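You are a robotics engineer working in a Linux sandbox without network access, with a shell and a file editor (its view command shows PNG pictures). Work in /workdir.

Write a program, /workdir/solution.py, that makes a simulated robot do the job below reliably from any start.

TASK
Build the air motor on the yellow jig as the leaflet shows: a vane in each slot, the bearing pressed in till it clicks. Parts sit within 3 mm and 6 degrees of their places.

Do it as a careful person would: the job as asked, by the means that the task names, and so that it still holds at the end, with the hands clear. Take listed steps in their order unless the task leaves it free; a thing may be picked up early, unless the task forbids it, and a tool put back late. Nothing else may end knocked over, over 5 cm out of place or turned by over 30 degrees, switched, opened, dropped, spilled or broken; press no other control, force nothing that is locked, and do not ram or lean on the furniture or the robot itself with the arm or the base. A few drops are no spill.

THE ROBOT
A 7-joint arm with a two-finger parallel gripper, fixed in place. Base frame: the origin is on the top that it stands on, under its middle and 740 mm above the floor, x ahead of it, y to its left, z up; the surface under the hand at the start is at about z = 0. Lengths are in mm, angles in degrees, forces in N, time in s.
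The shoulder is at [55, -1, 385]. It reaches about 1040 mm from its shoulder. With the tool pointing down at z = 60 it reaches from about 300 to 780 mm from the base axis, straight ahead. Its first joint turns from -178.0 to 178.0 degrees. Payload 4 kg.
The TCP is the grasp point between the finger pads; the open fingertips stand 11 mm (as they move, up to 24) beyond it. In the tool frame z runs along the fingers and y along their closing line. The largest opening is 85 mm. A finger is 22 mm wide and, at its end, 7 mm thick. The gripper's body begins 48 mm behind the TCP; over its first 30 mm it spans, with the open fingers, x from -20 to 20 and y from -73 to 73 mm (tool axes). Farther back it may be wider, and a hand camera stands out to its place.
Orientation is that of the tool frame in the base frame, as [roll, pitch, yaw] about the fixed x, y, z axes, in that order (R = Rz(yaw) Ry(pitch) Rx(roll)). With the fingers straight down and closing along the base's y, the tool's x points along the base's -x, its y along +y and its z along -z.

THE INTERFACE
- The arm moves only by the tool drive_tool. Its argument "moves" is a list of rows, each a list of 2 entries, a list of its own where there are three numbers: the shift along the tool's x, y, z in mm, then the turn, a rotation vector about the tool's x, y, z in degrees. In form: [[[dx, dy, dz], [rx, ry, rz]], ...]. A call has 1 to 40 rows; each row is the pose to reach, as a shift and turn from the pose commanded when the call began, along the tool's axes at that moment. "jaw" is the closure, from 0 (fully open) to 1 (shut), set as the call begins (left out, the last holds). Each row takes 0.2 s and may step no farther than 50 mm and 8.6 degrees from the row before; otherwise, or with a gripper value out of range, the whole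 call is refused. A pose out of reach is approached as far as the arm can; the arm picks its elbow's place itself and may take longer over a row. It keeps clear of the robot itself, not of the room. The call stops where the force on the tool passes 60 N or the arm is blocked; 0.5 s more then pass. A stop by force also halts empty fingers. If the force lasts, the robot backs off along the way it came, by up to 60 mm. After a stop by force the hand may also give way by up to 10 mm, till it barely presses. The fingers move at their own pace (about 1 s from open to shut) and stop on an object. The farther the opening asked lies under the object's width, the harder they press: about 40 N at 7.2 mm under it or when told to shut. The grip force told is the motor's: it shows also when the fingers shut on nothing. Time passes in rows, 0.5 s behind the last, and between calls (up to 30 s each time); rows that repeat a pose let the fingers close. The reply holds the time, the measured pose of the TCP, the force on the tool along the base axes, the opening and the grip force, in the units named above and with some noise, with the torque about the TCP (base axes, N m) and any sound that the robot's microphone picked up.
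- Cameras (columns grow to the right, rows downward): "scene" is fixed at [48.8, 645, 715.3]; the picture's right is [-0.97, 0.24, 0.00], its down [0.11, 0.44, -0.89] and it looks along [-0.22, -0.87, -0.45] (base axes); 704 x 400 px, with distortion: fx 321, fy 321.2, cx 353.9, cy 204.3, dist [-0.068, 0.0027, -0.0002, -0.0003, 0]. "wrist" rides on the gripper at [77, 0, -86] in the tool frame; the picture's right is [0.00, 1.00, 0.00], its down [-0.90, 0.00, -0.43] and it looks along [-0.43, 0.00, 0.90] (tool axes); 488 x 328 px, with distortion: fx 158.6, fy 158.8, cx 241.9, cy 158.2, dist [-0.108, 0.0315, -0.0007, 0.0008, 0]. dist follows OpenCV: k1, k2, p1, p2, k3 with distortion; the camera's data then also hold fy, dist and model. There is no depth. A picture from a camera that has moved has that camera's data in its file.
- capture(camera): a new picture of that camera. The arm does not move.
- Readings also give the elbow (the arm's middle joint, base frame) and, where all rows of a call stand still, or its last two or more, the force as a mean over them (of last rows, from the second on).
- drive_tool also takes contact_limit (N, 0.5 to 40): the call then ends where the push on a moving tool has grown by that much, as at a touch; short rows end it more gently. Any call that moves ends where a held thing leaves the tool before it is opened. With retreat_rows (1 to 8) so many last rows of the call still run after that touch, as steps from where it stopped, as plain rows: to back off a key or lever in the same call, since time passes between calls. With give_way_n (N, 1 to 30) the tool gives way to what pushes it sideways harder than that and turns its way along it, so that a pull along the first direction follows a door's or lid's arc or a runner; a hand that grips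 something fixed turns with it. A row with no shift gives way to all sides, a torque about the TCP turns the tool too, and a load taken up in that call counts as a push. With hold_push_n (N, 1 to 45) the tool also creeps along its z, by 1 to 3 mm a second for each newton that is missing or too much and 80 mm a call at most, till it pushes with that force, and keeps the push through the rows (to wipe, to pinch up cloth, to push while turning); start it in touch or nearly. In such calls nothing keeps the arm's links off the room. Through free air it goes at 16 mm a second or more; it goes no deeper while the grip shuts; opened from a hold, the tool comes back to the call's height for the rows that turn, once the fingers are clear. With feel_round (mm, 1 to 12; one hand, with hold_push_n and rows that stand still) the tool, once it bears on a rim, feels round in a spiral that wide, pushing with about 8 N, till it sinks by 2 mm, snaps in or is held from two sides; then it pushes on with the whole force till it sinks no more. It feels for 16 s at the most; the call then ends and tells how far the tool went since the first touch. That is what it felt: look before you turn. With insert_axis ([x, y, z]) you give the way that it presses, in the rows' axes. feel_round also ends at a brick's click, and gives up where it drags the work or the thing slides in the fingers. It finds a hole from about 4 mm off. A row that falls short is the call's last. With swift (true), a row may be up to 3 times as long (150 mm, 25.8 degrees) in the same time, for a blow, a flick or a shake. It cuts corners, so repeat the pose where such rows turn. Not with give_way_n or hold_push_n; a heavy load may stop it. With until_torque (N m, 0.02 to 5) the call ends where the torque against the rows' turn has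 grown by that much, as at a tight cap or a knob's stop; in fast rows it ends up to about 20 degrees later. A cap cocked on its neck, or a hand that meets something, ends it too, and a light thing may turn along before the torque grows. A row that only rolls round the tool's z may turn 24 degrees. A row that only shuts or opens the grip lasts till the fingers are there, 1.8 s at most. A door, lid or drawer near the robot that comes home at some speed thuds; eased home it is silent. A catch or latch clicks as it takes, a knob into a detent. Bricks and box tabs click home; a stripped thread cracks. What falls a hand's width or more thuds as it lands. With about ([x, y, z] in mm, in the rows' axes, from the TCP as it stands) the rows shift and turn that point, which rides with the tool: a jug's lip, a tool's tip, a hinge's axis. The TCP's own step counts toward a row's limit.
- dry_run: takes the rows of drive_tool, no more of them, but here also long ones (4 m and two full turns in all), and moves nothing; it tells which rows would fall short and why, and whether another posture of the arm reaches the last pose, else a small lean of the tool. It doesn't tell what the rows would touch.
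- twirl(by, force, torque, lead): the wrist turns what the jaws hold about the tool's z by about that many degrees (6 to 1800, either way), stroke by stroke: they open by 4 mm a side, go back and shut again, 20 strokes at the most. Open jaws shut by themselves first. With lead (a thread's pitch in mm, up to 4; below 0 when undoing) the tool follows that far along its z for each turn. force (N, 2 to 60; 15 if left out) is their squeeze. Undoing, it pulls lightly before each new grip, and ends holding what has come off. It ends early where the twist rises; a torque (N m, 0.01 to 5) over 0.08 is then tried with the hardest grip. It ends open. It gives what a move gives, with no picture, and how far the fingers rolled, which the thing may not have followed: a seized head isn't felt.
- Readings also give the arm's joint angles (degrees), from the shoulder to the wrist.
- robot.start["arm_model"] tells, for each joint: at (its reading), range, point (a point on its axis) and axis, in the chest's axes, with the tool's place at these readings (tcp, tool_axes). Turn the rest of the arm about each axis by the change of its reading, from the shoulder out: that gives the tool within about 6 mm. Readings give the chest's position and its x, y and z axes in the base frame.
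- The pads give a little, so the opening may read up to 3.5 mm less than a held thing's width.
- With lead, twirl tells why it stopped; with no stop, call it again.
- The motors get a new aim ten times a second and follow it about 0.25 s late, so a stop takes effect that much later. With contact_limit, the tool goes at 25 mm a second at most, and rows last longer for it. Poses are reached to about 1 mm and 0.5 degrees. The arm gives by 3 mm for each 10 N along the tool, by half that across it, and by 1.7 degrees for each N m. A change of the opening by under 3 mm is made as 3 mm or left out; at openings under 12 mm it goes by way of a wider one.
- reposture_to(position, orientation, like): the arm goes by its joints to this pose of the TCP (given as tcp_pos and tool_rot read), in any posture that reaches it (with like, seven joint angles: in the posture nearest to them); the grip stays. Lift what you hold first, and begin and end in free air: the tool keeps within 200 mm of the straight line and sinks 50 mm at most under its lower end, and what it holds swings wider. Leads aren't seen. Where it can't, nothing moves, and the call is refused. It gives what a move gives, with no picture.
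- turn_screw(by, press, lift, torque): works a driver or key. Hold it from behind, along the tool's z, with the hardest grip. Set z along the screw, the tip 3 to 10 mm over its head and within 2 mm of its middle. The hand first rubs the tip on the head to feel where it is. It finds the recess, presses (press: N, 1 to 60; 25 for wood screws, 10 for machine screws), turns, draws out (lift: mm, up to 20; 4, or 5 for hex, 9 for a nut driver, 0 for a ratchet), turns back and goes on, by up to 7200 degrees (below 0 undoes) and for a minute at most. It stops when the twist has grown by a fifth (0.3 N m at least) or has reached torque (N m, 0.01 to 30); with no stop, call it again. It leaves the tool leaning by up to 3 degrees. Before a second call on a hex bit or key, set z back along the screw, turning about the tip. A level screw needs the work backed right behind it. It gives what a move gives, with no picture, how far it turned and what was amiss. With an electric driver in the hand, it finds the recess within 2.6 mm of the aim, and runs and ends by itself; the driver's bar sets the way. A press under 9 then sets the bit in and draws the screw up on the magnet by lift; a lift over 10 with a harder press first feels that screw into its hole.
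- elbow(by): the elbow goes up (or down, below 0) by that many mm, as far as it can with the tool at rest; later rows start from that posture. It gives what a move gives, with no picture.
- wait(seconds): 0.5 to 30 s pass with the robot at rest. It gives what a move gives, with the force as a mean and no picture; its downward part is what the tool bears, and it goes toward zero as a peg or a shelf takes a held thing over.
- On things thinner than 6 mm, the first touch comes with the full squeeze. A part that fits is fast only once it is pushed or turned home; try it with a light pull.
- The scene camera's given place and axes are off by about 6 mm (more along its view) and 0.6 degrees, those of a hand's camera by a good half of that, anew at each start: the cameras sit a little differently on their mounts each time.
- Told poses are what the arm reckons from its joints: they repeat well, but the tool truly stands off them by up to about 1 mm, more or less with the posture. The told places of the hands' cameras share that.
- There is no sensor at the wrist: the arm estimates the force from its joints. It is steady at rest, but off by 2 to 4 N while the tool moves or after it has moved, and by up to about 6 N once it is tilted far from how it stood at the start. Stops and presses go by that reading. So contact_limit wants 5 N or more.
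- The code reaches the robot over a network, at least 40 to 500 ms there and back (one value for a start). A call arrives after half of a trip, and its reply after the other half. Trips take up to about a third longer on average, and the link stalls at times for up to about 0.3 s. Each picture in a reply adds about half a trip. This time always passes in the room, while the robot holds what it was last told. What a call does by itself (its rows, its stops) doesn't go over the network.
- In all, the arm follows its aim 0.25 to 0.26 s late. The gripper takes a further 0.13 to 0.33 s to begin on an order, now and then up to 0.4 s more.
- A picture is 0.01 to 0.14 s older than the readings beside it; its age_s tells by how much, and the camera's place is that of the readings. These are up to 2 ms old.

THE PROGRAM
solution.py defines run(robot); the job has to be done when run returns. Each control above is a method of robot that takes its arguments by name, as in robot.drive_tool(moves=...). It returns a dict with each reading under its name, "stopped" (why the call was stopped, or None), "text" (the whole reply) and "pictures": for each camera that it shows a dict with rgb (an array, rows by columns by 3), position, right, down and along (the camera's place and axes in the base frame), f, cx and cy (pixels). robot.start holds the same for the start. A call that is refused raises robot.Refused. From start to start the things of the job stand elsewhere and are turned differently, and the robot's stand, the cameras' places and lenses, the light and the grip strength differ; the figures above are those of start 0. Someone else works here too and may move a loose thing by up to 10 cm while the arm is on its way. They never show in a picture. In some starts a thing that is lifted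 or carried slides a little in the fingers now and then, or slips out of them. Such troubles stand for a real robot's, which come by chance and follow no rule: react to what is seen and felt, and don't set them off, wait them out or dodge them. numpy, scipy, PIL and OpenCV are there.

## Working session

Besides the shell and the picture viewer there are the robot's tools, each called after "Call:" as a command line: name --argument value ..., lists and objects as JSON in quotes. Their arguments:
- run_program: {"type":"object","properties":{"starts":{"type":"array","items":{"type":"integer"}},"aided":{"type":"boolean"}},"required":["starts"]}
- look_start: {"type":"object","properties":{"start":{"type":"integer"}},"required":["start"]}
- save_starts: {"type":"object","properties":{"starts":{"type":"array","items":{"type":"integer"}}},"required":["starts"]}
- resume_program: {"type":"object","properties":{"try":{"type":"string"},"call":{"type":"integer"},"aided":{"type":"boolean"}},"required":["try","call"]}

Start 0 reads:
clock: 0.0
tcp_pos: [171.4, -501.1, 294.4]
tool_rot: [180.0, 0.0, 180.0]
wrist_force: [0.0, 0.0, 0.0]
ft_torque: [0.0, 0.0, 0.0]
gripper_width: 85.1
grasp_force: 0.1
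joint angles: [-77.9, 33.0, -0.5, 82.3, 0.3, 64.8, -102.6]
elbow: [103.0, -224.9, 738.0]
chest position: [0.0, 0.0, 384.9]
chest axes: [[1.0, 0.0, 0.0], [0.0, 1.0, 0.0], [0.0, 0.0, 1.0]]
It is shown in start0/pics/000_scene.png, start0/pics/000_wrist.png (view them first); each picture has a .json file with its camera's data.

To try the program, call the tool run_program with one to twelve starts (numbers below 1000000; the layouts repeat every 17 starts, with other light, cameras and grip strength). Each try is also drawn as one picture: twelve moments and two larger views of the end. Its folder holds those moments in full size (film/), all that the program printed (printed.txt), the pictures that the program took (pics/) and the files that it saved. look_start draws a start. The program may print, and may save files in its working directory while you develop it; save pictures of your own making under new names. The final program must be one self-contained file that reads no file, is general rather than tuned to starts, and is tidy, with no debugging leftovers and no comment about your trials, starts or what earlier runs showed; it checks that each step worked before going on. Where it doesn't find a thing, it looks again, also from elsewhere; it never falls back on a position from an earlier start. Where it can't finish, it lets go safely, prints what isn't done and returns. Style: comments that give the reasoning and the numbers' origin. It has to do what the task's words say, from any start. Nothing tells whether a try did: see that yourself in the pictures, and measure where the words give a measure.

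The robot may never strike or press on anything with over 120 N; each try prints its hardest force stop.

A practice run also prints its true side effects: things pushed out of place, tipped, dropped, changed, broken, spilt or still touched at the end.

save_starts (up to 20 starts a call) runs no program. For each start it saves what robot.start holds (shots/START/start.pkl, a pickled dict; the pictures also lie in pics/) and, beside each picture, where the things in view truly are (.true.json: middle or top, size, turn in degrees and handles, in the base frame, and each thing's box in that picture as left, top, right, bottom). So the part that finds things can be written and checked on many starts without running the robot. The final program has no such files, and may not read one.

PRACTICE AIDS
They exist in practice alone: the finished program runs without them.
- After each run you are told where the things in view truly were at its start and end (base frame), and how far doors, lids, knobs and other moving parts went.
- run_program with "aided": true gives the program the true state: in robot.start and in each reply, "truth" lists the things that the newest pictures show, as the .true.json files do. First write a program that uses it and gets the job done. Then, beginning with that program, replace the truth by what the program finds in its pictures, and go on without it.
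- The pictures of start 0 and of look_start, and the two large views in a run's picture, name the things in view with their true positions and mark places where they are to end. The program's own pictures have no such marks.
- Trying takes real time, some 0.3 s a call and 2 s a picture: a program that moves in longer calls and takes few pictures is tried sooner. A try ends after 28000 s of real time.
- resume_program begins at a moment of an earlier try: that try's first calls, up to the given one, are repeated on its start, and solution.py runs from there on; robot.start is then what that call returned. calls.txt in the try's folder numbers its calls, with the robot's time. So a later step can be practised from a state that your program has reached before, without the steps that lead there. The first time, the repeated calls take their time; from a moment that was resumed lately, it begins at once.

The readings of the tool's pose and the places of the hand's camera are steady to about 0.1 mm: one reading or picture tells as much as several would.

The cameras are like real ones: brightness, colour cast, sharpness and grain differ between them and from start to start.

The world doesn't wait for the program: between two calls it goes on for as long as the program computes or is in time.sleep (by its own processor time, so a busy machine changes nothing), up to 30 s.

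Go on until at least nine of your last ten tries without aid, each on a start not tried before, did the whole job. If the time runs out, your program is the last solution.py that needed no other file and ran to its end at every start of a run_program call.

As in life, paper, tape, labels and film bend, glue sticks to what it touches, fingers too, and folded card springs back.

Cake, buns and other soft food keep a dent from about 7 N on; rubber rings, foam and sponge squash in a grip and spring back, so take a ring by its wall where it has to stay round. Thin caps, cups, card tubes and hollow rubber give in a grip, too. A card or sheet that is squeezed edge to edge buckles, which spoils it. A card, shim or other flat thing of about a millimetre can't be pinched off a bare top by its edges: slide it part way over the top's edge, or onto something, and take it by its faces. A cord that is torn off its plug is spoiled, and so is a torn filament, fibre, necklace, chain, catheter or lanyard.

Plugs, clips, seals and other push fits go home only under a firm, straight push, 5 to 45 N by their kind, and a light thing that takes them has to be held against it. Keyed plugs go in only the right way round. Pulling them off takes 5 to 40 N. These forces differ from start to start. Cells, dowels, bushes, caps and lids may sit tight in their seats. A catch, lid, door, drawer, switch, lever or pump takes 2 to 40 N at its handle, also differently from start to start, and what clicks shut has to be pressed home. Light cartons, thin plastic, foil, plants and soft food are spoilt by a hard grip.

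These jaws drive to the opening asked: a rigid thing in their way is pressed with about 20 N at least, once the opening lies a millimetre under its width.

```bash
cd /workdir && ls -laR . | head -50 && cat start0/pics/*.json && nproc && free -g && python3 -c "import cv2, numpy, scipy; print(cv2.__version__, numpy.__version__, scipy.__version__)"
```

```text
.:
total 16
drwxr-xr-x  4 agent agent 4096 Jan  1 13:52 .
drwxr-xr-x 22 root  root  4096 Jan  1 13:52 ..
drwxr-xr-x  2 agent agent 4096 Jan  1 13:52 pics
drwxr-xr-x  3 agent agent 4096 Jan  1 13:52 start0

./pics:
total 8
drwxr-xr-x 2 agent agent 4096 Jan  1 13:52 .
drwxr-xr-x 4 agent agent 4096 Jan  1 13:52 ..

./start0:
total 12
drwxr-xr-x 3 agent agent 4096 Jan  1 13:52 .
drwxr-xr-x 4 agent agent 4096 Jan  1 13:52 ..
drwxr-xr-x 2 agent agent 4096 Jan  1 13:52 pics

./start0/pics:
total 672
drwxr-xr-x 2 agent agent   4096 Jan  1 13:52 .
drwxr-xr-x 3 agent agent   4096 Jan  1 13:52 ..
-rw-r--r-- 1 agent agent    273 Jan  1  1970 000_scene.json
-rw-r--r-- 1 agent agent 426953 Jan  1  1970 000_scene.png
-rw-r--r-- 1 agent agent    269 Jan  1  1970 000_wrist.json
-rw-r--r-- 1 agent agent 238513 Jan  1  1970 000_wrist.png
{"position": [48.8, 645.0, 715.3], "right": [-0.9704, 0.2417, 0.0], "down": [0.1093, 0.4389, -0.8919], "along": [-0.2156, -0.8654, -0.4523], "f": 321.0, "cx": 353.9, "cy": 204.3, "fy": 321.2, "dist": [-0.068, 0.0027, -0.0002, -0.0003, 0], "model": "radial", "age_s": 0.091}{"position": [95.8, -501.6, 380.6], "right": [-0.0005, 1.0, 0.0016], "down": [0.9023, -0.0003, 0.431], "along": [0.431, 0.0016, -0.9023], "f": 158.6, "cx": 241.9, "cy": 158.2, "fy": 158.8, "dist": [-0.108, 0.0315, -0.0007, 0.0008, 0], "model": "radial", "age_s": 0.109}2
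               total        used        free      shared  buff/cache   available
Mem:               3           0           3           0           0           3
Swap:              0           0           0
4.12.0 2.3.5 1.16.1
```

View /workdir/start0/pics/000_scene.png

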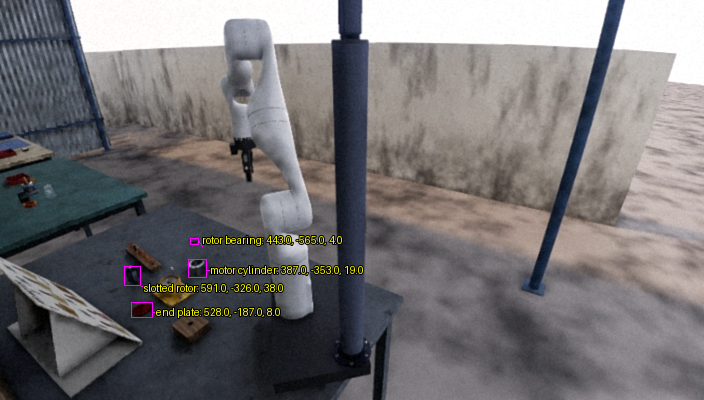

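View /workdir/start0/pics/000_wrist.png

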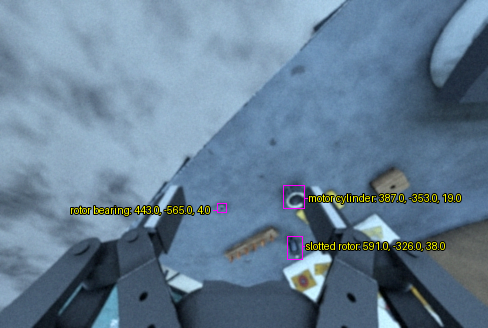

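Call:
save_starts --starts '[0,1,2,3,4,5,6,7,8,9,10,11,12,13,14,15,16]'

```text
shots/0: start.pkl, pics/000_scene.true.json, pics/000_wrist.true.json
shots/1: start.pkl, pics/000_scene.true.json, pics/000_wrist.true.json
shots/2: start.pkl, pics/000_scene.true.json, pics/000_wrist.true.json
shots/3: start.pkl, pics/000_scene.true.json, pics/000_wrist.true.json
shots/4: start.pkl, pics/000_scene.true.json, pics/000_wrist.true.json
shots/5: start.pkl, pics/000_scene.true.json, pics/000_wrist.true.json
shots/6: start.pkl, pics/000_scene.true.json, pics/000_wrist.true.json
shots/7: start.pkl, pics/000_scene.true.json, pics/000_wrist.true.json
shots/8: start.pkl, pics/000_scene.true.json, pics/000_wrist.true.json
shots/9: start.pkl, pics/000_scene.true.json, pics/000_wrist.true.json
shots/10: start.pkl, pics/000_scene.true.json, pics/000_wrist.true.json
shots/11: start.pkl, pics/000_scene.true.json, pics/000_wrist.true.json
shots/12: start.pkl, pics/000_scene.true.json, pics/000_wrist.true.json
shots/13: start.pkl, pics/000_scene.true.json, pics/000_wrist.true.json
shots/14: start.pkl, pics/000_scene.true.json, pics/000_wrist.true.json
shots/15: start.pkl, pics/000_scene.true.json, pics/000_wrist.true.json
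shots/16: start.pkl, pics/000_scene.true.json, pics/000_wrist.true.json
```

Call:
look_start --start 1

```text
clock: 0.0
tcp_pos: [557.5, -8.5, 305.7]
tool_rot: [-180.0, 0.0, -180.0]
wrist_force: [0.0, 0.0, 0.0]
ft_torque: [0.0, 0.0, 0.0]
gripper_width: 85.3
grasp_force: 0.1
joint angles: [-36.1, 48.8, -70.0, 83.1, 45.9, 79.8, 144.7]
elbow: [307.0, -192.0, 667.0]
chest position: [0.2, -0.1, 384.8]
chest axes: [[1.0, 0.0, 0.0], [0.0, 1.0, 0.0], [0.0, 0.0, 1.0]]
pictures: runs/002_start1/pics/000_scene.png, runs/002_start1/pics/000_wrist.png
```

```bash
cd /workdir && python3 -c "
import pickle
d=pickle.load(open('shots/0/start.pkl','rb'))
for k,v in d.items():
    if k=='pictures':
        for c,p in v.items():
            print(c,{a:(b if a!='rgb' else b.shape) for a,b in p.items()})
    else: print(k,repr(v))
"; cat shots/0/pics/*.true.json; ls shots/0/pics
```

```text
stopped None
text 'clock: 0.0\ntcp_pos: [171.4, -501.1, 294.4]\ntool_rot: [180.0, 0.0, 180.0]\nwrist_force: [0.0, 0.0, 0.0]\nft_torque: [0.0, 0.0, 0.0]\ngripper_width: 85.1\ngrasp_force: 0.1\njoint angles: [-77.9, 33.0, -0.5, 82.3, 0.3, 64.8, -102.6]\nelbow: [103.0, -224.9, 738.0]\nchest position: [0.0, 0.0, 384.9]\nchest axes: [[1.0, 0.0, 0.0], [0.0, 1.0, 0.0], [0.0, 0.0, 1.0]]'
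clock 0.0
tcp_pos [171.4, -501.1, 294.4]
tool_rot [180.0, 0.0, 180.0]
wrist_force [0.0, 0.0, 0.0]
ft_torque [0.0, 0.0, 0.0]
gripper_width 85.1
grasp_force 0.1
joint angles [-77.9, 33.0, -0.5, 82.3, 0.3, 64.8, -102.6]
elbow [103.0, -224.9, 738.0]
chest position [0.0, 0.0, 384.9]
chest axes [[1.0, 0.0, 0.0], [0.0, 1.0, 0.0], [0.0, 0.0, 1.0]]
scene {'position': array([ 48.8, 645. , 715.3]), 'right': array([-0.9704,  0.2417,  0.    ]), 'down': array([ 0.1093,  0.4389, -0.8919]), 'along': array([-0.2156, -0.8654, -0.4523]), 'f': 321.0, 'cx': 353.9, 'cy': 204.3, 'fy': 321.2, 'dist': array([-0.068 ,  0.0027, -0.0002, -0.0003,  0.    ]), 'model': 'radial', 'age_s': 0.091, 'rgb': (400, 704, 3)}
wrist {'position': array([  95.8, -501.6,  380.6]), 'right': array([-5.0e-04,  1.0e+00,  1.6e-03]), 'down': array([ 9.023e-01, -3.000e-04,  4.310e-01]), 'along': array([ 0.431 ,  0.0016, -0.9023]), 'f': 158.6, 'cx': 241.9, 'cy': 158.2, 'fy': 158.8, 'dist': array([-0.108 ,  0.0315, -0.0007,  0.0008,  0.    ]), 'model': 'radial', 'age_s': 0.109, 'rgb': (328, 488, 3)}
arm_model {'at': [-77.88, 32.97, -0.46, 82.25, 0.29, 64.76, -102.64], 'range': [[-175.0, 175.0], [-126.0, 126.0], [-175.0, 175.0], [2.0, 145.0], [-175.0, 175.0], [-117.0, 117.0], [-175.0, 175.0]], 'point': [[60.0, 0.0, -128.3], [54.7, -1.1, 0.0], [72.6, -114.4, 176.5], [102.8, -225.0, 353.1], [150.3, -407.6, 264.3], [171.4, -501.1, 219.1], [171.6, -501.1, 51.7]], 'axis': [[0.0, 0.0, 1.0], [0.9777, 0.21, 0.0], [-0.1143, 0.5321, -0.8389], [0.9762, 0.2167, 0.0044], [-0.1979, 0.8828, 0.4261], [0.9758, 0.2188, -0.0001], [0.0, 0.0003, 1.0]], 'slides': [False, False, False, False, False, False, False], 'tcp': [171.6, -501.1, -90.4], 'tool_axes': [[-1.0, 0.0001, 0.0], [0.0001, 1.0, -0.0003], [0.0, -0.0003, -1.0]]}
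{"time_s": 0.0, "things": [{"name": "slotted rotor", "centre": [591.0, -326.0, 38.0], "size": [36.0, 36.0, 76.0], "yaw": -67.0, "tilt": 0, "foot_top_z": [0.0, 76.0], "box": [124, 266, 140, 285]}, {"name": "motor cylinder", "centre": [387.0, -353.0, 19.0], "size": [54.0, 54.0, 38.0], "yaw": 144.0, "tilt": 0, "foot_top_z": [0.0, 38.0], "box": [188, 259, 206, 277]}, {"name": "end plate", "centre": [528.0, -187.0, 8.0], "size": [54.0, 54.0, 15.0], "yaw": -117.0, "tilt": 0, "foot_top_z": [0.0, 15.0], "box": [131, 302, 152, 317]}, {"name": "rotor bearing", "centre": [443.0, -565.0, 4.0], "size": [26.0, 26.0, 8.0], "yaw": -164.0, "tilt": 0, "foot_top_z": [0.0, 8.0], "box": [190, 238, 198, 244]}]}{"time_s": 0.0, "things": [{"name": "slotted rotor", "centre": [591.0, -326.0, 38.0], "size": [36.0, 36.0, 76.0], "yaw": -67.0, "tilt": 0, "foot_top_z": [0.0, 76.0], "box": [287, 236, 302, 259]}, {"name": "motor cylinder", "centre": [387.0, -353.0, 19.0], "size": [54.0, 54.0, 38.0], "yaw": 144.0, "tilt": 0, "foot_top_z": [0.0, 38.0], "box": [283, 185, 304, 208]}, {"name": "end plate", "centre": [528.0, -187.0, 8.0], "size": [54.0, 54.0, 15.0], "yaw": -117.0, "tilt": 0, "foot_top_z": [0.0, 15.0]}, {"name": "rotor bearing", "centre": [443.0, -565.0, 4.0], "size": [26.0, 26.0, 8.0], "yaw": -164.0, "tilt": 0, "foot_top_z": [0.0, 8.0], "box": [217, 203, 226, 212]}]}000_scene.json
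000_scene.png
000_scene.true.json
000_wrist.json
000_wrist.png
000_wrist.true.json
```

View /workdir/runs/002_start1/pics/000_scene.png

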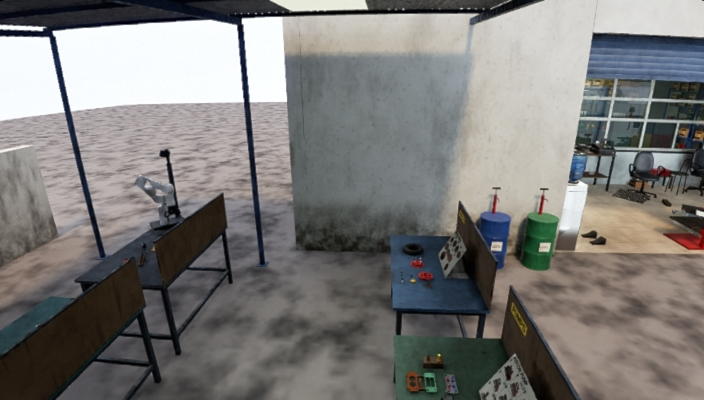

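View /workdir/runs/002_start1/pics/000_wrist.png

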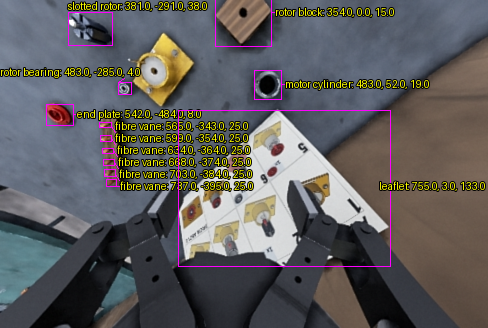

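```bash
cd /workdir && mkdir -p dev && cat > dev/ov.py <<'E'
import pickle, json, numpy as np, cv2
ims=[];sc=[]
for s in range(17):
    d=pickle.load(open(f'shots/{s}/start.pkl','rb'))
    print('---',s,d['tcp_pos'],d['tool_rot'],d['joint angles'],d['chest position'])
    w=d['pictures']['wrist']; c=d['pictures']['scene']
    print('  wrist',w['rgb'].shape,w['f'],w['cx'],w['cy'],w['dist'],np.round(w['position']-d['tcp_pos'],1),w['along'], 'scene',c['position'],c['rgb'].shape,c['f'])
    T={}
    for cam in('scene','wrist'):
        for t in json.load(open(f'shots/{s}/pics/000_{cam}.true.json'))['things']:
            T[(t['name'],tuple(t['centre']))]=t
    for k,t in T.items(): print('    ',t['name'],t['centre'],t['size'],t['yaw'],t.get('tilt'),t.get('foot_top_z'), [x for x in t if x not in('name','centre','size','yaw','tilt','foot_top_z','box')])
    a=cv2.resize(w['rgb'],(488,328)).copy(); cv2.putText(a,str(s),(5,25),0,1,(255,255,0),2); ims.append(a)
    a=cv2.resize(c['rgb'],(488,280)).copy(); cv2.putText(a,str(s),(5,25),0,1,(255,255,0),2); sc.append(a)
for L,n in((ims,'w'),(sc,'s')):
    while len(L)%4: L.append(np.zeros_like(L[0]))
    cv2.imwrite(f'dev/ov_{n}.png',np.vstack([np.hstack(L[i:i+4]) for i in range(0,len(L),4)])[:,:,::-1])
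E
python3 dev/ov.py
```

```text
--- 0 [171.4, -501.1, 294.4] [180.0, 0.0, 180.0] [-77.9, 33.0, -0.5, 82.3, 0.3, 64.8, -102.6] [0.0, 0.0, 384.9]
  wrist (328, 488, 3) 158.6 241.9 158.2 [-0.108   0.0315 -0.0007  0.0008  0.    ] [-75.6  -0.5  86.2] [ 0.431   0.0016 -0.9023] scene [ 48.8 645.  715.3] (400, 704, 3) 321.0
     slotted rotor [591.0, -326.0, 38.0] [36.0, 36.0, 76.0] -67.0 0 [0.0, 76.0] []
     motor cylinder [387.0, -353.0, 19.0] [54.0, 54.0, 38.0] 144.0 0 [0.0, 38.0] []
     end plate [528.0, -187.0, 8.0] [54.0, 54.0, 15.0] -117.0 0 [0.0, 15.0] []
     rotor bearing [443.0, -565.0, 4.0] [26.0, 26.0, 8.0] -164.0 0 [0.0, 8.0] []
--- 1 [557.5, -8.5, 305.7] [-180.0, 0.0, -180.0] [-36.1, 48.8, -70.0, 83.1, 45.9, 79.8, 144.7] [0.2, -0.1, 384.8]
  wrist (328, 488, 3) 158.6 241.9 158.2 [-0.108   0.0315 -0.0007  0.0008  0.    ] [-76.8  -1.   86.4] [ 4.301e-01 -6.000e-04 -9.028e-01] scene [4155.5 -760.3 1559.3] (400, 704, 3) 361.8
     slotted rotor [381.0, -291.0, 38.0] [36.0, 36.0, 76.0] -26.0 0 [0.0, 76.0] []
     motor cylinder [483.0, 52.0, 19.0] [54.0, 54.0, 38.0] -14.0 0 [0.0, 38.0] []
     fibre vane [565.0, -343.0, 25.0] [10.0, 3.0, 38.0] 73.0 0 [6.0, 44.0] []
     fibre vane [599.0, -354.0, 25.0] [10.0, 3.0, 38.0] 73.0 0 [6.0, 44.0] []
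     fibre vane [634.0, -364.0, 25.0] [10.0, 3.0, 38.0] 73.0 0 [6.0, 44.0] []
     fibre vane [668.0, -374.0, 25.0] [10.0, 3.0, 38.0] 73.0 0 [6.0, 44.0] []
     fibre vane [703.0, -384.0, 25.0] [10.0, 3.0, 38.0] 73.0 0 [6.0, 44.0] []
     fibre vane [737.0, -395.0, 25.0] [10.0, 3.0, 38.0] 73.0 0 [6.0, 44.0] []
     end plate [542.0, -484.0, 8.0] [54.0, 54.0, 15.0] 125.0 0 [0.0, 15.0] []
     rotor bearing [483.0, -285.0, 4.0] [26.0, 26.0, 8.0] -175.0 0 [0.0, 8.0] []
     leaflet [755.0, 3.0, 133.0] [420.0, 193.0, 265.0] -45.0 0 [0.0, 265.0] []
     rotor block [354.0, 0.0, 15.0] [80.0, 70.0, 29.0] -45.0 0 [0.0, 29.0] []
--- 2 [419.7, -327.8, 359.2] [-180.0, 0.0, -180.0] [-38.6, 26.2, 6.1, 81.1, -2.8, 72.8, -135.1] [0.1, 0.0, 384.9]
  wrist (328, 488, 3) 158.6 241.9 158.2 [-0.108   0.0315 -0.0007  0.0008  0.    ] [-76.3  -1.   86.5] [ 4.317e-01 -1.000e-04 -9.020e-01] scene [  52.7 -645.8  554.9] (400, 704, 3) 371.9
     slotted rotor [335.0, -153.0, 46.0] [36.0, 36.0, 76.0] 58.0 0 [8.0, 84.0] []
     motor cylinder [251.0, -203.0, 19.0] [54.0, 54.0, 38.0] 54.0 0 [0.0, 38.0] []
     fibre vane [545.0, -257.0, 25.0] [10.0, 3.0, 38.0] 46.0 0 [6.0, 44.0] []
     fibre vane [571.0, -282.0, 25.0] [10.0, 3.0, 38.0] 46.0 0 [6.0, 44.0] []
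     fibre vane [597.0, -307.0, 25.0] [10.0, 3.0, 38.0] 46.0 0 [6.0, 44.0] []
     fibre vane [623.0, -332.0, 25.0] [10.0, 3.0, 38.0] 46.0 0 [6.0, 44.0] []
     fibre vane [649.0, -357.0, 25.0] [10.0, 3.0, 38.0] 46.0 0 [6.0, 44.0] []
     end plate [366.0, -316.0, 8.0] [54.0, 54.0, 15.0] 174.0 0 [0.0, 15.0] []
     rotor bearing [533.0, -64.0, 4.0] [26.0, 26.0, 8.0] -141.0 0 [0.0, 8.0] []
     vane rack [584.0, -295.0, 10.0] [220.0, 40.0, 19.0] -44.0 0 [0.0, 19.0] []
--- 3 [142.0, -437.5, 331.0] [-180.0, 0.0, 180.0] [-76.2, 22.3, 4.8, 92.8, -2.1, 64.9, -98.5] [-0.0, 0.0, 384.6]
  wrist (328, 488, 3) 158.6 241.9 158.2 [-0.108   0.0315 -0.0007  0.0008  0.    ] [-78.6  -1.1  86. ] [ 4.300e-01  6.000e-04 -9.028e-01] scene [ 397.8 -648.9  712.6] (400, 704, 3) 315.8
     slotted rotor [104.0, -249.0, 38.0] [36.0, 36.0, 76.0] 101.0 0 [0.0, 76.0] []
     motor cylinder [16.0, -390.0, 19.0] [54.0, 54.0, 38.0] 179.0 0 [0.0, 38.0] []
     fibre vane [216.0, -632.0, 25.0] [10.0, 3.0, 38.0] -9.0 0 [6.0, 44.0] []
     fibre vane [210.0, -667.0, 25.0] [10.0, 3.0, 38.0] -9.0 0 [6.0, 44.0] []
     fibre vane [205.0, -703.0, 25.0] [10.0, 3.0, 38.0] -9.0 0 [6.0, 44.0] []
     fibre vane [199.0, -738.0, 25.0] [10.0, 3.0, 38.0] -9.0 0 [6.0, 44.0] []
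     fibre vane [193.0, -774.0, 25.0] [10.0, 3.0, 38.0] -9.0 0 [6.0, 44.0] []
     fibre vane [187.0, -809.0, 25.0] [10.0, 3.0, 38.0] -9.0 0 [6.0, 44.0] []
     end plate [288.0, -408.0, 8.0] [54.0, 54.0, 15.0] -165.0 0 [0.0, 15.0] []
     rotor bearing [102.0, -344.0, 4.0] [26.0, 26.0, 8.0] 78.0 0 [0.0, 8.0] []
     rotor block [200.0, -250.0, 15.0] [80.0, 70.0, 29.0] -90.0 0 [0.0, 29.0] []
     leaflet [484.0, -460.0, 133.0] [420.0, 193.0, 265.0] -91.0 0 [0.0, 265.0] []
     vane rack [202.0, -720.0, 10.0] [220.0, 40.0, 19.0] -99.0 0 [0.0, 19.0] []
--- 4 [525.5, 162.9, 304.8] [180.0, 0.0, 180.0] [-6.1, 36.8, -43.1, 84.6, 26.0, 68.9, 139.3] [0.1, -0.1, 384.8]
  wrist (328, 488, 3) 158.6 241.9 158.2 [-0.108   0.0315 -0.0007  0.0008  0.    ] [-75.8  -0.6  86.5] [ 4.315e-01  3.000e-04 -9.021e-01] scene [ 403.4 -647.5  713.8] (400, 704, 3) 344.5
     slotted rotor [403.0, -97.0, 38.0] [36.0, 36.0, 76.0] 35.0 0 [0.0, 76.0] []
     motor cylinder [353.0, -239.0, 19.0] [54.0, 54.0, 38.0] -158.0 0 [0.0, 38.0] []
     fibre vane [497.0, -273.0, 25.0] [10.0, 3.0, 38.0] 22.0 0 [6.0, 44.0] []
     fibre vane [510.0, -307.0, 25.0] [10.0, 3.0, 38.0] 22.0 0 [6.0, 44.0] []
     fibre vane [524.0, -340.0, 25.0] [10.0, 3.0, 38.0] 22.0 0 [6.0, 44.0] []
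     fibre vane [537.0, -374.0, 25.0] [10.0, 3.0, 38.0] 22.0 0 [6.0, 44.0] []
     fibre vane [550.0, -407.0, 25.0] [10.0, 3.0, 38.0] 22.0 0 [6.0, 44.0] []
     fibre vane [564.0, -441.0, 25.0] [10.0, 3.0, 38.0] 22.0 0 [6.0, 44.0] []
     end plate [476.0, 65.0, 8.0] [54.0, 54.0, 15.0] -46.0 0 [0.0, 15.0] []
     rotor bearing [502.0, -458.0, 4.0] [26.0, 26.0, 8.0] -45.0 0 [0.0, 8.0] []
     leaflet [703.0, 102.0, 133.0] [420.0, 193.0, 265.0] -44.0 0 [0.0, 265.0] []
     rotor block [389.0, 36.0, 15.0] [80.0, 70.0, 29.0] -45.0 0 [0.0, 29.0] []
--- 5 [562.1, -32.6, 353.8] [180.0, 0.1, -179.9] [23.3, 33.4, 46.9, 79.4, -24.4, 77.5, -155.8] [0.2, -0.0, 384.7]
  wrist (328, 488, 3) 158.6 241.9 158.2 [-0.108   0.0315 -0.0007  0.0008  0.    ] [-77.8  -0.7  86.1] [ 0.4325  0.0019 -0.9016] scene [  55.1 -649.4  555. ] (400, 704, 3) 309.1
     slotted rotor [326.0, -293.0, 38.0] [36.0, 36.0, 76.0] 115.0 0 [0.0, 76.0] []
     motor cylinder [469.0, -137.0, 19.0] [54.0, 54.0, 38.0] 68.0 0 [0.0, 38.0] []
     fibre vane [523.0, -403.0, 25.0] [10.0, 3.0, 38.0] 70.0 0 [6.0, 44.0] []
     fibre vane [557.0, -415.0, 25.0] [10.0, 3.0, 38.0] 70.0 0 [6.0, 44.0] []
     fibre vane [590.0, -428.0, 25.0] [10.0, 3.0, 38.0] 70.0 0 [6.0, 44.0] []
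     fibre vane [624.0, -440.0, 25.0] [10.0, 3.0, 38.0] 70.0 0 [6.0, 44.0] []
     fibre vane [658.0, -453.0, 25.0] [10.0, 3.0, 38.0] 70.0 0 [6.0, 44.0] []
     fibre vane [692.0, -465.0, 25.0] [10.0, 3.0, 38.0] 70.0 0 [6.0, 44.0] []
     end plate [360.0, -382.0, 8.0] [54.0, 54.0, 15.0] 68.0 0 [0.0, 15.0] []
     rotor bearing [638.0, -315.0, 4.0] [26.0, 26.0, 8.0] 116.0 0 [0.0, 8.0] []
     leaflet [730.0, -142.0, 133.0] [420.0, 193.0, 265.0] -49.0 0 [0.0, 265.0] []
     rotor block [354.0, -71.0, 15.0] [80.0, 70.0, 29.0] -45.0 0 [0.0, 29.0] []
--- 6 [475.0, -203.1, 382.2] [179.9, 0.1, 179.8] [-6.8, 23.3, 29.4, 83.9, -11.7, 75.8, -143.2] [-0.2, 0.1, 384.8]
  wrist (328, 488, 3) 158.6 241.9 158.2 [-0.108   0.0315 -0.0007  0.0008  0.    ] [-78.    0.2  86.2] [ 4.315e-01 -7.000e-04 -9.021e-01] scene [  54.  -649.6  713.8] (400, 704, 3) 368.3
     slotted rotor [538.0, -81.0, 38.0] [36.0, 36.0, 76.0] -15.0 0 [0.0, 76.0] []
     motor cylinder [522.0, 16.0, 19.0] [54.0, 54.0, 38.0] -157.0 0 [0.0, 38.0] []
     fibre vane [449.0, -213.0, 25.0] [10.0, 3.0, 38.0] 59.0 0 [6.0, 44.0] []
     fibre vane [480.0, -232.0, 25.0] [10.0, 3.0, 38.0] 59.0 0 [6.0, 44.0] []
     fibre vane [511.0, -250.0, 25.0] [10.0, 3.0, 38.0] 59.0 0 [6.0, 44.0] []
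     fibre vane [541.0, -269.0, 25.0] [10.0, 3.0, 38.0] 59.0 0 [6.0, 44.0] []
     fibre vane [572.0, -288.0, 25.0] [10.0, 3.0, 38.0] 59.0 0 [6.0, 44.0] []
     fibre vane [603.0, -306.0, 25.0] [10.0, 3.0, 38.0] 59.0 0 [6.0, 44.0] []
     end plate [344.0, -130.0, 8.0] [54.0, 54.0, 15.0] 80.0 0 [0.0, 15.0] []
     rotor bearing [561.0, -157.0, 4.0] [26.0, 26.0, 8.0] -95.0 0 [0.0, 8.0] []
     vane rack [526.0, -260.0, 10.0] [220.0, 40.0, 19.0] -31.0 0 [0.0, 19.0] []
--- 7 [455.7, -310.6, 308.8] [-180.0, 0.0, -180.0] [-29.9, 31.0, 13.6, 83.5, -7.6, 66.5, -135.4] [-0.1, 0.0, 384.7]
  wrist (328, 488, 3) 158.6 241.9 158.2 [-0.108   0.0315 -0.0007  0.0008  0.    ] [-76.    0.7  86.7] [ 0.4299  0.0013 -0.9028] scene [222.2 494.8 556.8] (400, 704, 3) 338.8
     slotted rotor [524.0, -175.0, 38.0] [36.0, 36.0, 76.0] 174.0 0 [0.0, 76.0] []
     motor cylinder [238.0, -251.0, 19.0] [54.0, 54.0, 38.0] 65.0 0 [0.0, 38.0] []
     end plate [362.0, -421.0, 8.0] [54.0, 54.0, 15.0] 121.0 0 [0.0, 15.0] []
     rotor bearing [572.0, -283.0, 4.0] [26.0, 26.0, 8.0] -173.0 0 [0.0, 8.0] []
     vane rack [635.0, -431.0, 10.0] [220.0, 40.0, 19.0] -20.0 0 [0.0, 19.0] []
     leaflet [736.0, -155.0, 133.0] [420.0, 193.0, 265.0] -43.0 0 [0.0, 265.0] []
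     rotor block [354.0, -71.0, 15.0] [80.0, 70.0, 29.0] -45.0 0 [0.0, 29.0] []
--- 8 [259.0, -412.3, 344.1] [-180.0, 0.0, -179.9] [-61.0, 23.2, 5.0, 88.9, -2.1, 68.0, -113.5] [-0.1, 0.0, 384.8]
  wrist (328, 488, 3) 158.6 241.9 158.2 [-0.108   0.0315 -0.0007  0.0008  0.    ] [-76.7  -0.9  86.5] [ 0.4307 -0.0014 -0.9025] scene [ 401.8 -496.   554. ] (400, 704, 3) 276.0
     slotted rotor [260.0, -130.0, 38.0] [36.0, 36.0, 76.0] 61.0 0 [0.0, 76.0] []
     motor cylinder [144.0, -153.0, 19.0] [54.0, 54.0, 38.0] 80.0 0 [0.0, 38.0] []
     fibre vane [449.0, -288.0, 25.0] [10.0, 3.0, 38.0] 45.0 0 [6.0, 44.0] []
     fibre vane [475.0, -313.0, 25.0] [10.0, 3.0, 38.0] 45.0 0 [6.0, 44.0] []
     fibre vane [551.0, -390.0, 25.0] [10.0, 3.0, 38.0] 45.0 0 [6.0, 44.0] []
     fibre vane [577.0, -415.0, 25.0] [10.0, 3.0, 38.0] 45.0 0 [6.0, 44.0] []
     end plate [437.0, -84.0, 8.0] [54.0, 54.0, 15.0] -155.0 0 [0.0, 15.0] []
     rotor bearing [302.0, -264.0, 4.0] [26.0, 26.0, 8.0] 64.0 0 [0.0, 8.0] []
     vane rack [513.0, -351.0, 10.0] [220.0, 40.0, 19.0] -45.0 0 [0.0, 19.0] []
--- 9 [189.8, -418.3, 325.9] [-180.0, 0.0, 180.0] [-70.3, 21.8, 3.7, 94.7, -1.6, 63.6, -105.5] [0.1, 0.0, 384.7]
  wrist (328, 488, 3) 158.6 241.9 158.2 [-0.108   0.0315 -0.0007  0.0008  0.    ] [-76.9  -1.1  86.1] [ 4.308e-01  2.000e-04 -9.024e-01] scene [ 223.1 -645.8  555.3] (400, 704, 3) 311.5
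     slotted rotor [591.0, -278.0, 18.0] [36.0, 36.0, 76.0] -124.0 90 [-3.0, 39.0] []
     motor cylinder [362.0, -192.0, 19.0] [54.0, 54.0, 38.0] 38.0 0 [0.0, 38.0] []
     fibre vane [507.0, -423.0, 25.0] [10.0, 3.0, 38.0] 78.0 0 [6.0, 44.0] []
     fibre vane [543.0, -430.0, 25.0] [10.0, 3.0, 38.0] 78.0 0 [6.0, 44.0] []
     fibre vane [578.0, -438.0, 25.0] [10.0, 3.0, 38.0] 78.0 0 [6.0, 44.0] []
     fibre vane [613.0, -445.0, 25.0] [10.0, 3.0, 38.0] 78.0 0 [6.0, 44.0] []
     fibre vane [648.0, -453.0, 25.0] [10.0, 3.0, 38.0] 78.0 0 [6.0, 44.0] []
     fibre vane [684.0, -460.0, 25.0] [10.0, 3.0, 38.0] 78.0 0 [6.0, 44.0] []
     end plate [504.0, -118.0, 8.0] [54.0, 54.0, 15.0] 16.0 0 [0.0, 15.0] []
     rotor bearing [695.0, -311.0, 4.0] [26.0, 26.0, 8.0] 74.0 0 [0.0, 8.0] []
--- 10 [515.6, -170.5, 282.9] [179.9, 0.0, -179.9] [2.9, 33.6, 37.8, 90.1, -22.2, 63.9, -139.8] [-0.1, 0.1, 384.8]
  wrist (328, 488, 3) 158.6 241.9 158.2 [-0.108   0.0315 -0.0007  0.0008  0.    ] [-75.9  -0.5  86.6] [ 0.4306  0.0016 -0.9025] scene [ 50.5 645.6 714.1] (400, 704, 3) 343.5
     slotted rotor [335.0, -148.0, 38.0] [36.0, 36.0, 76.0] 55.0 0 [0.0, 76.0] []
     motor cylinder [436.0, -39.0, 19.0] [54.0, 54.0, 38.0] -163.0 0 [0.0, 38.0] []
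     fibre vane [350.0, -279.0, 25.0] [10.0, 3.0, 38.0] 73.0 0 [6.0, 44.0] []
     fibre vane [385.0, -289.0, 25.0] [10.0, 3.0, 38.0] 73.0 0 [6.0, 44.0] []
     fibre vane [419.0, -300.0, 25.0] [10.0, 3.0, 38.0] 73.0 0 [6.0, 44.0] []
     fibre vane [453.0, -310.0, 25.0] [10.0, 3.0, 38.0] 73.0 0 [6.0, 44.0] []
     fibre vane [488.0, -321.0, 25.0] [10.0, 3.0, 38.0] 73.0 0 [6.0, 44.0] []
     fibre vane [522.0, -331.0, 25.0] [10.0, 3.0, 38.0] 73.0 0 [6.0, 44.0] []
     end plate [563.0, -155.0, 8.0] [54.0, 54.0, 15.0] 38.0 0 [0.0, 15.0] []
     rotor bearing [668.0, -355.0, 4.0] [26.0, 26.0, 8.0] -27.0 0 [0.0, 8.0] []
     vane rack [436.0, -305.0, 10.0] [220.0, 40.0, 19.0] -17.0 0 [0.0, 19.0] []
     leaflet [705.0, 39.0, 133.0] [420.0, 193.0, 265.0] -43.0 0 [0.0, 265.0] []
     rotor block [318.0, 35.0, 15.0] [80.0, 70.0, 29.0] -45.0 0 [0.0, 29.0] []
--- 11 [500.1, 269.6, 309.2] [180.0, 0.0, 180.0] [17.0, 34.9, -24.6, 79.6, 14.8, 68.7, 136.9] [0.1, -0.1, 384.9]
  wrist (328, 488, 3) 158.6 241.9 158.2 [-0.108   0.0315 -0.0007  0.0008  0.    ] [-76.9  -1.1  86.4] [ 4.300e-01  3.000e-04 -9.029e-01] scene [  52.1 -646.1  714.1] (400, 704, 3) 347.3
     slotted rotor [451.0, 175.0, 38.0] [36.0, 36.0, 76.0] 68.0 0 [0.0, 76.0] []
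     motor cylinder [291.0, -107.0, 19.0] [54.0, 54.0, 38.0] -58.0 0 [0.0, 38.0] []
     fibre vane [590.0, -10.0, 25.0] [10.0, 3.0, 38.0] 90.0 0 [6.0, 44.0] []
     fibre vane [626.0, -10.0, 25.0] [10.0, 3.0, 38.0] 90.0 0 [6.0, 44.0] []
     fibre vane [662.0, -10.0, 25.0] [10.0, 3.0, 38.0] 90.0 0 [6.0, 44.0] []
     fibre vane [698.0, -10.0, 25.0] [10.0, 3.0, 38.0] 90.0 0 [6.0, 44.0] []
     fibre vane [734.0, -10.0, 25.0] [10.0, 3.0, 38.0] 90.0 0 [6.0, 44.0] []
     end plate [792.0, 176.0, 8.0] [54.0, 54.0, 15.0] -160.0 0 [0.0, 15.0] []
     rotor bearing [668.0, -120.0, 4.0] [26.0, 26.0, 8.0] 109.0 0 [0.0, 8.0] []
     leaflet [501.0, 369.0, 133.0] [420.0, 193.0, 265.0] 4.0 0 [0.0, 265.0] []
     rotor block [250.0, 100.0, 15.0] [80.0, 70.0, 29.0] 0.0 0 [0.0, 29.0] []
     vane rack [680.0, -10.0, 10.0] [220.0, 40.0, 19.0] 0.0 0 [0.0, 19.0] []
--- 12 [438.9, -319.0, 385.9] [-179.9, 0.0, 179.9] [-31.6, 26.6, 14.1, 76.0, -6.3, 78.2, -134.6] [-0.1, -0.2, 384.9]
  wrist (328, 488, 3) 158.6 241.9 158.2 [-0.108   0.0315 -0.0007  0.0008  0.    ] [-75.9  -0.7  86.7] [ 0.4303 -0.0022 -0.9027] scene [ 48.9 645.2 714.8] (400, 704, 3) 367.2
     slotted rotor [597.0, -254.0, 38.0] [36.0, 36.0, 76.0] 72.0 0 [0.0, 76.0] []
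     motor cylinder [273.0, -223.0, 19.0] [54.0, 54.0, 38.0] -160.0 0 [0.0, 38.0] []
     fibre vane [511.0, -388.0, 25.0] [10.0, 3.0, 38.0] 55.0 0 [6.0, 44.0] []
     fibre vane [541.0, -408.0, 25.0] [10.0, 3.0, 38.0] 55.0 0 [6.0, 44.0] []
     fibre vane [570.0, -429.0, 25.0] [10.0, 3.0, 38.0] 55.0 0 [6.0, 44.0] []
     fibre vane [600.0, -449.0, 25.0] [10.0, 3.0, 38.0] 55.0 0 [6.0, 44.0] []
     fibre vane [630.0, -470.0, 25.0] [10.0, 3.0, 38.0] 55.0 0 [6.0, 44.0] []
     fibre vane [659.0, -490.0, 25.0] [10.0, 3.0, 38.0] 55.0 0 [6.0, 44.0] []
     end plate [484.0, -317.0, 8.0] [54.0, 54.0, 15.0] -133.0 0 [0.0, 15.0] []
     rotor bearing [413.0, -400.0, 4.0] [26.0, 26.0, 8.0] -133.0 0 [0.0, 8.0] []
     vane rack [585.0, -439.0, 10.0] [220.0, 40.0, 19.0] -35.0 0 [0.0, 19.0] []
--- 13 [532.0, -110.7, 372.0] [-180.0, 0.0, -179.9] [16.6, 30.8, 50.1, 81.0, -23.6, 79.0, -146.1] [-0.0, 0.2, 384.9]
  wrist (328, 488, 3) 158.6 241.9 158.2 [-0.108   0.0315 -0.0007  0.0008  0.    ] [-76.    0.1  86.3] [ 4.317e-01  4.000e-04 -9.020e-01] scene [  55.  -648.   555.6] (400, 704, 3) 301.2
     slotted rotor [294.0, 76.0, 38.0] [36.0, 36.0, 76.0] -33.0 0 [0.0, 76.0] []
     motor cylinder [303.0, -163.0, 19.0] [54.0, 54.0, 38.0] -140.0 0 [0.0, 38.0] []
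     fibre vane [488.0, -244.0, 25.0] [10.0, 3.0, 38.0] 69.0 0 [6.0, 44.0] []
     fibre vane [521.0, -257.0, 25.0] [10.0, 3.0, 38.0] 69.0 0 [6.0, 44.0] []
     fibre vane [555.0, -270.0, 25.0] [10.0, 3.0, 38.0] 69.0 0 [6.0, 44.0] []
     end plate [512.0, -488.0, 8.0] [54.0, 54.0, 15.0] -67.0 0 [0.0, 15.0] []
     rotor bearing [778.0, -219.0, 4.0] [26.0, 26.0, 8.0] 103.0 0 [0.0, 8.0] []
     leaflet [681.0, 70.0, 133.0] [420.0, 193.0, 265.0] -31.0 0 [0.0, 265.0] []
     vane rack [572.0, -276.0, 10.0] [220.0, 40.0, 19.0] -21.0 0 [0.0, 19.0] []
     rotor block [389.0, 36.0, 15.0] [80.0, 70.0, 29.0] -45.0 0 [0.0, 29.0] []
--- 14 [367.7, -380.5, 330.3] [180.0, 0.0, -179.9] [-48.6, 27.9, 4.1, 83.9, -2.1, 68.3, -127.0] [-0.2, 0.0, 384.8]
  wrist (328, 488, 3) 158.6 241.9 158.2 [-0.108   0.0315 -0.0007  0.0008  0.    ] [-78.   -0.4  86.8] [ 4.311e-01  6.000e-04 -9.023e-01] scene [ 50.3 495.8 713.9] (400, 704, 3) 335.8
     slotted rotor [571.0, -203.0, 38.0] [36.0, 36.0, 76.0] -47.0 0 [0.0, 76.0] []
     motor cylinder [478.0, -27.0, 19.0] [54.0, 54.0, 38.0] 165.0 0 [0.0, 38.0] []
     end plate [725.0, -509.0, 8.0] [54.0, 54.0, 15.0] 166.0 0 [0.0, 15.0] []
     rotor bearing [679.0, -372.0, 4.0] [26.0, 26.0, 8.0] 90.0 0 [0.0, 8.0] []
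     vane rack [407.0, -389.0, 10.0] [220.0, 40.0, 19.0] -71.0 0 [0.0, 19.0] []
--- 15 [483.0, 248.5, 353.9] [180.0, 0.0, 180.0] [16.4, 29.0, -22.5, 80.1, 11.2, 73.1, 140.4] [0.0, -0.0, 384.7]
  wrist (328, 488, 3) 158.6 241.9 158.2 [-0.108   0.0315 -0.0007  0.0008  0.    ] [-76.    1.3  86.7] [ 0.4303  0.0016 -0.9027] scene [ 224.7 -646.8  716.4] (400, 704, 3) 305.5
     slotted rotor [303.0, 390.0, 38.0] [36.0, 36.0, 76.0] -64.0 0 [0.0, 76.0] []
     motor cylinder [468.0, 94.0, 19.0] [54.0, 54.0, 38.0] 133.0 0 [0.0, 38.0] []
     fibre vane [472.0, 189.0, 25.0] [10.0, 3.0, 38.0] 115.0 0 [6.0, 44.0] []
     fibre vane [504.0, 205.0, 25.0] [10.0, 3.0, 38.0] 115.0 0 [6.0, 44.0] []
     fibre vane [537.0, 220.0, 25.0] [10.0, 3.0, 38.0] 115.0 0 [6.0, 44.0] []
     fibre vane [570.0, 235.0, 25.0] [10.0, 3.0, 38.0] 115.0 0 [6.0, 44.0] []
     end plate [637.0, 565.0, 8.0] [54.0, 54.0, 15.0] -26.0 0 [0.0, 15.0] []
     rotor bearing [270.0, 325.0, 4.0] [26.0, 26.0, 8.0] -164.0 0 [0.0, 8.0] []
     vane rack [553.0, 227.0, 10.0] [220.0, 40.0, 19.0] 25.0 0 [0.0, 19.0] []
--- 16 [536.9, -83.6, 353.6] [-180.0, 0.0, -179.9] [20.2, 31.7, 50.3, 83.5, -24.6, 76.3, -148.4] [-0.2, 0.1, 384.9]
  wrist (328, 488, 3) 158.6 241.9 158.2 [-0.108   0.0315 -0.0007  0.0008  0.    ] [-76.8   0.8  86.4] [ 4.310e-01  7.000e-04 -9.023e-01] scene [  54.1 -646.8  555.2] (400, 704, 3) 337.3
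     slotted rotor [408.0, -248.0, 38.0] [36.0, 36.0, 76.0] -111.0 0 [0.0, 76.0] []
     motor cylinder [371.0, -131.0, 19.0] [54.0, 54.0, 38.0] -104.0 0 [0.0, 38.0] []
     fibre vane [583.0, -305.0, 25.0] [10.0, 3.0, 38.0] 49.0 0 [6.0, 44.0] []
     fibre vane [610.0, -328.0, 25.0] [10.0, 3.0, 38.0] 49.0 0 [6.0, 44.0] []
     fibre vane [637.0, -352.0, 25.0] [10.0, 3.0, 38.0] 49.0 0 [6.0, 44.0] []
     fibre vane [664.0, -375.0, 25.0] [10.0, 3.0, 38.0] 49.0 0 [6.0, 44.0] []
     fibre vane [691.0, -399.0, 25.0] [10.0, 3.0, 38.0] 49.0 0 [6.0, 44.0] []
     fibre vane [719.0, -423.0, 25.0] [10.0, 3.0, 38.0] 49.0 0 [6.0, 44.0] []
     end plate [646.0, -67.0, 8.0] [54.0, 54.0, 15.0] 38.0 0 [0.0, 15.0] []
     rotor bearing [542.0, -476.0, 4.0] [26.0, 26.0, 8.0] -69.0 0 [0.0, 8.0] []
     rotor block [424.0, 0.0, 15.0] [80.0, 70.0, 29.0] -45.0 0 [0.0, 29.0] []
     leaflet [819.0, -4.0, 133.0] [420.0, 193.0, 265.0] -44.0 0 [0.0, 265.0] []
```

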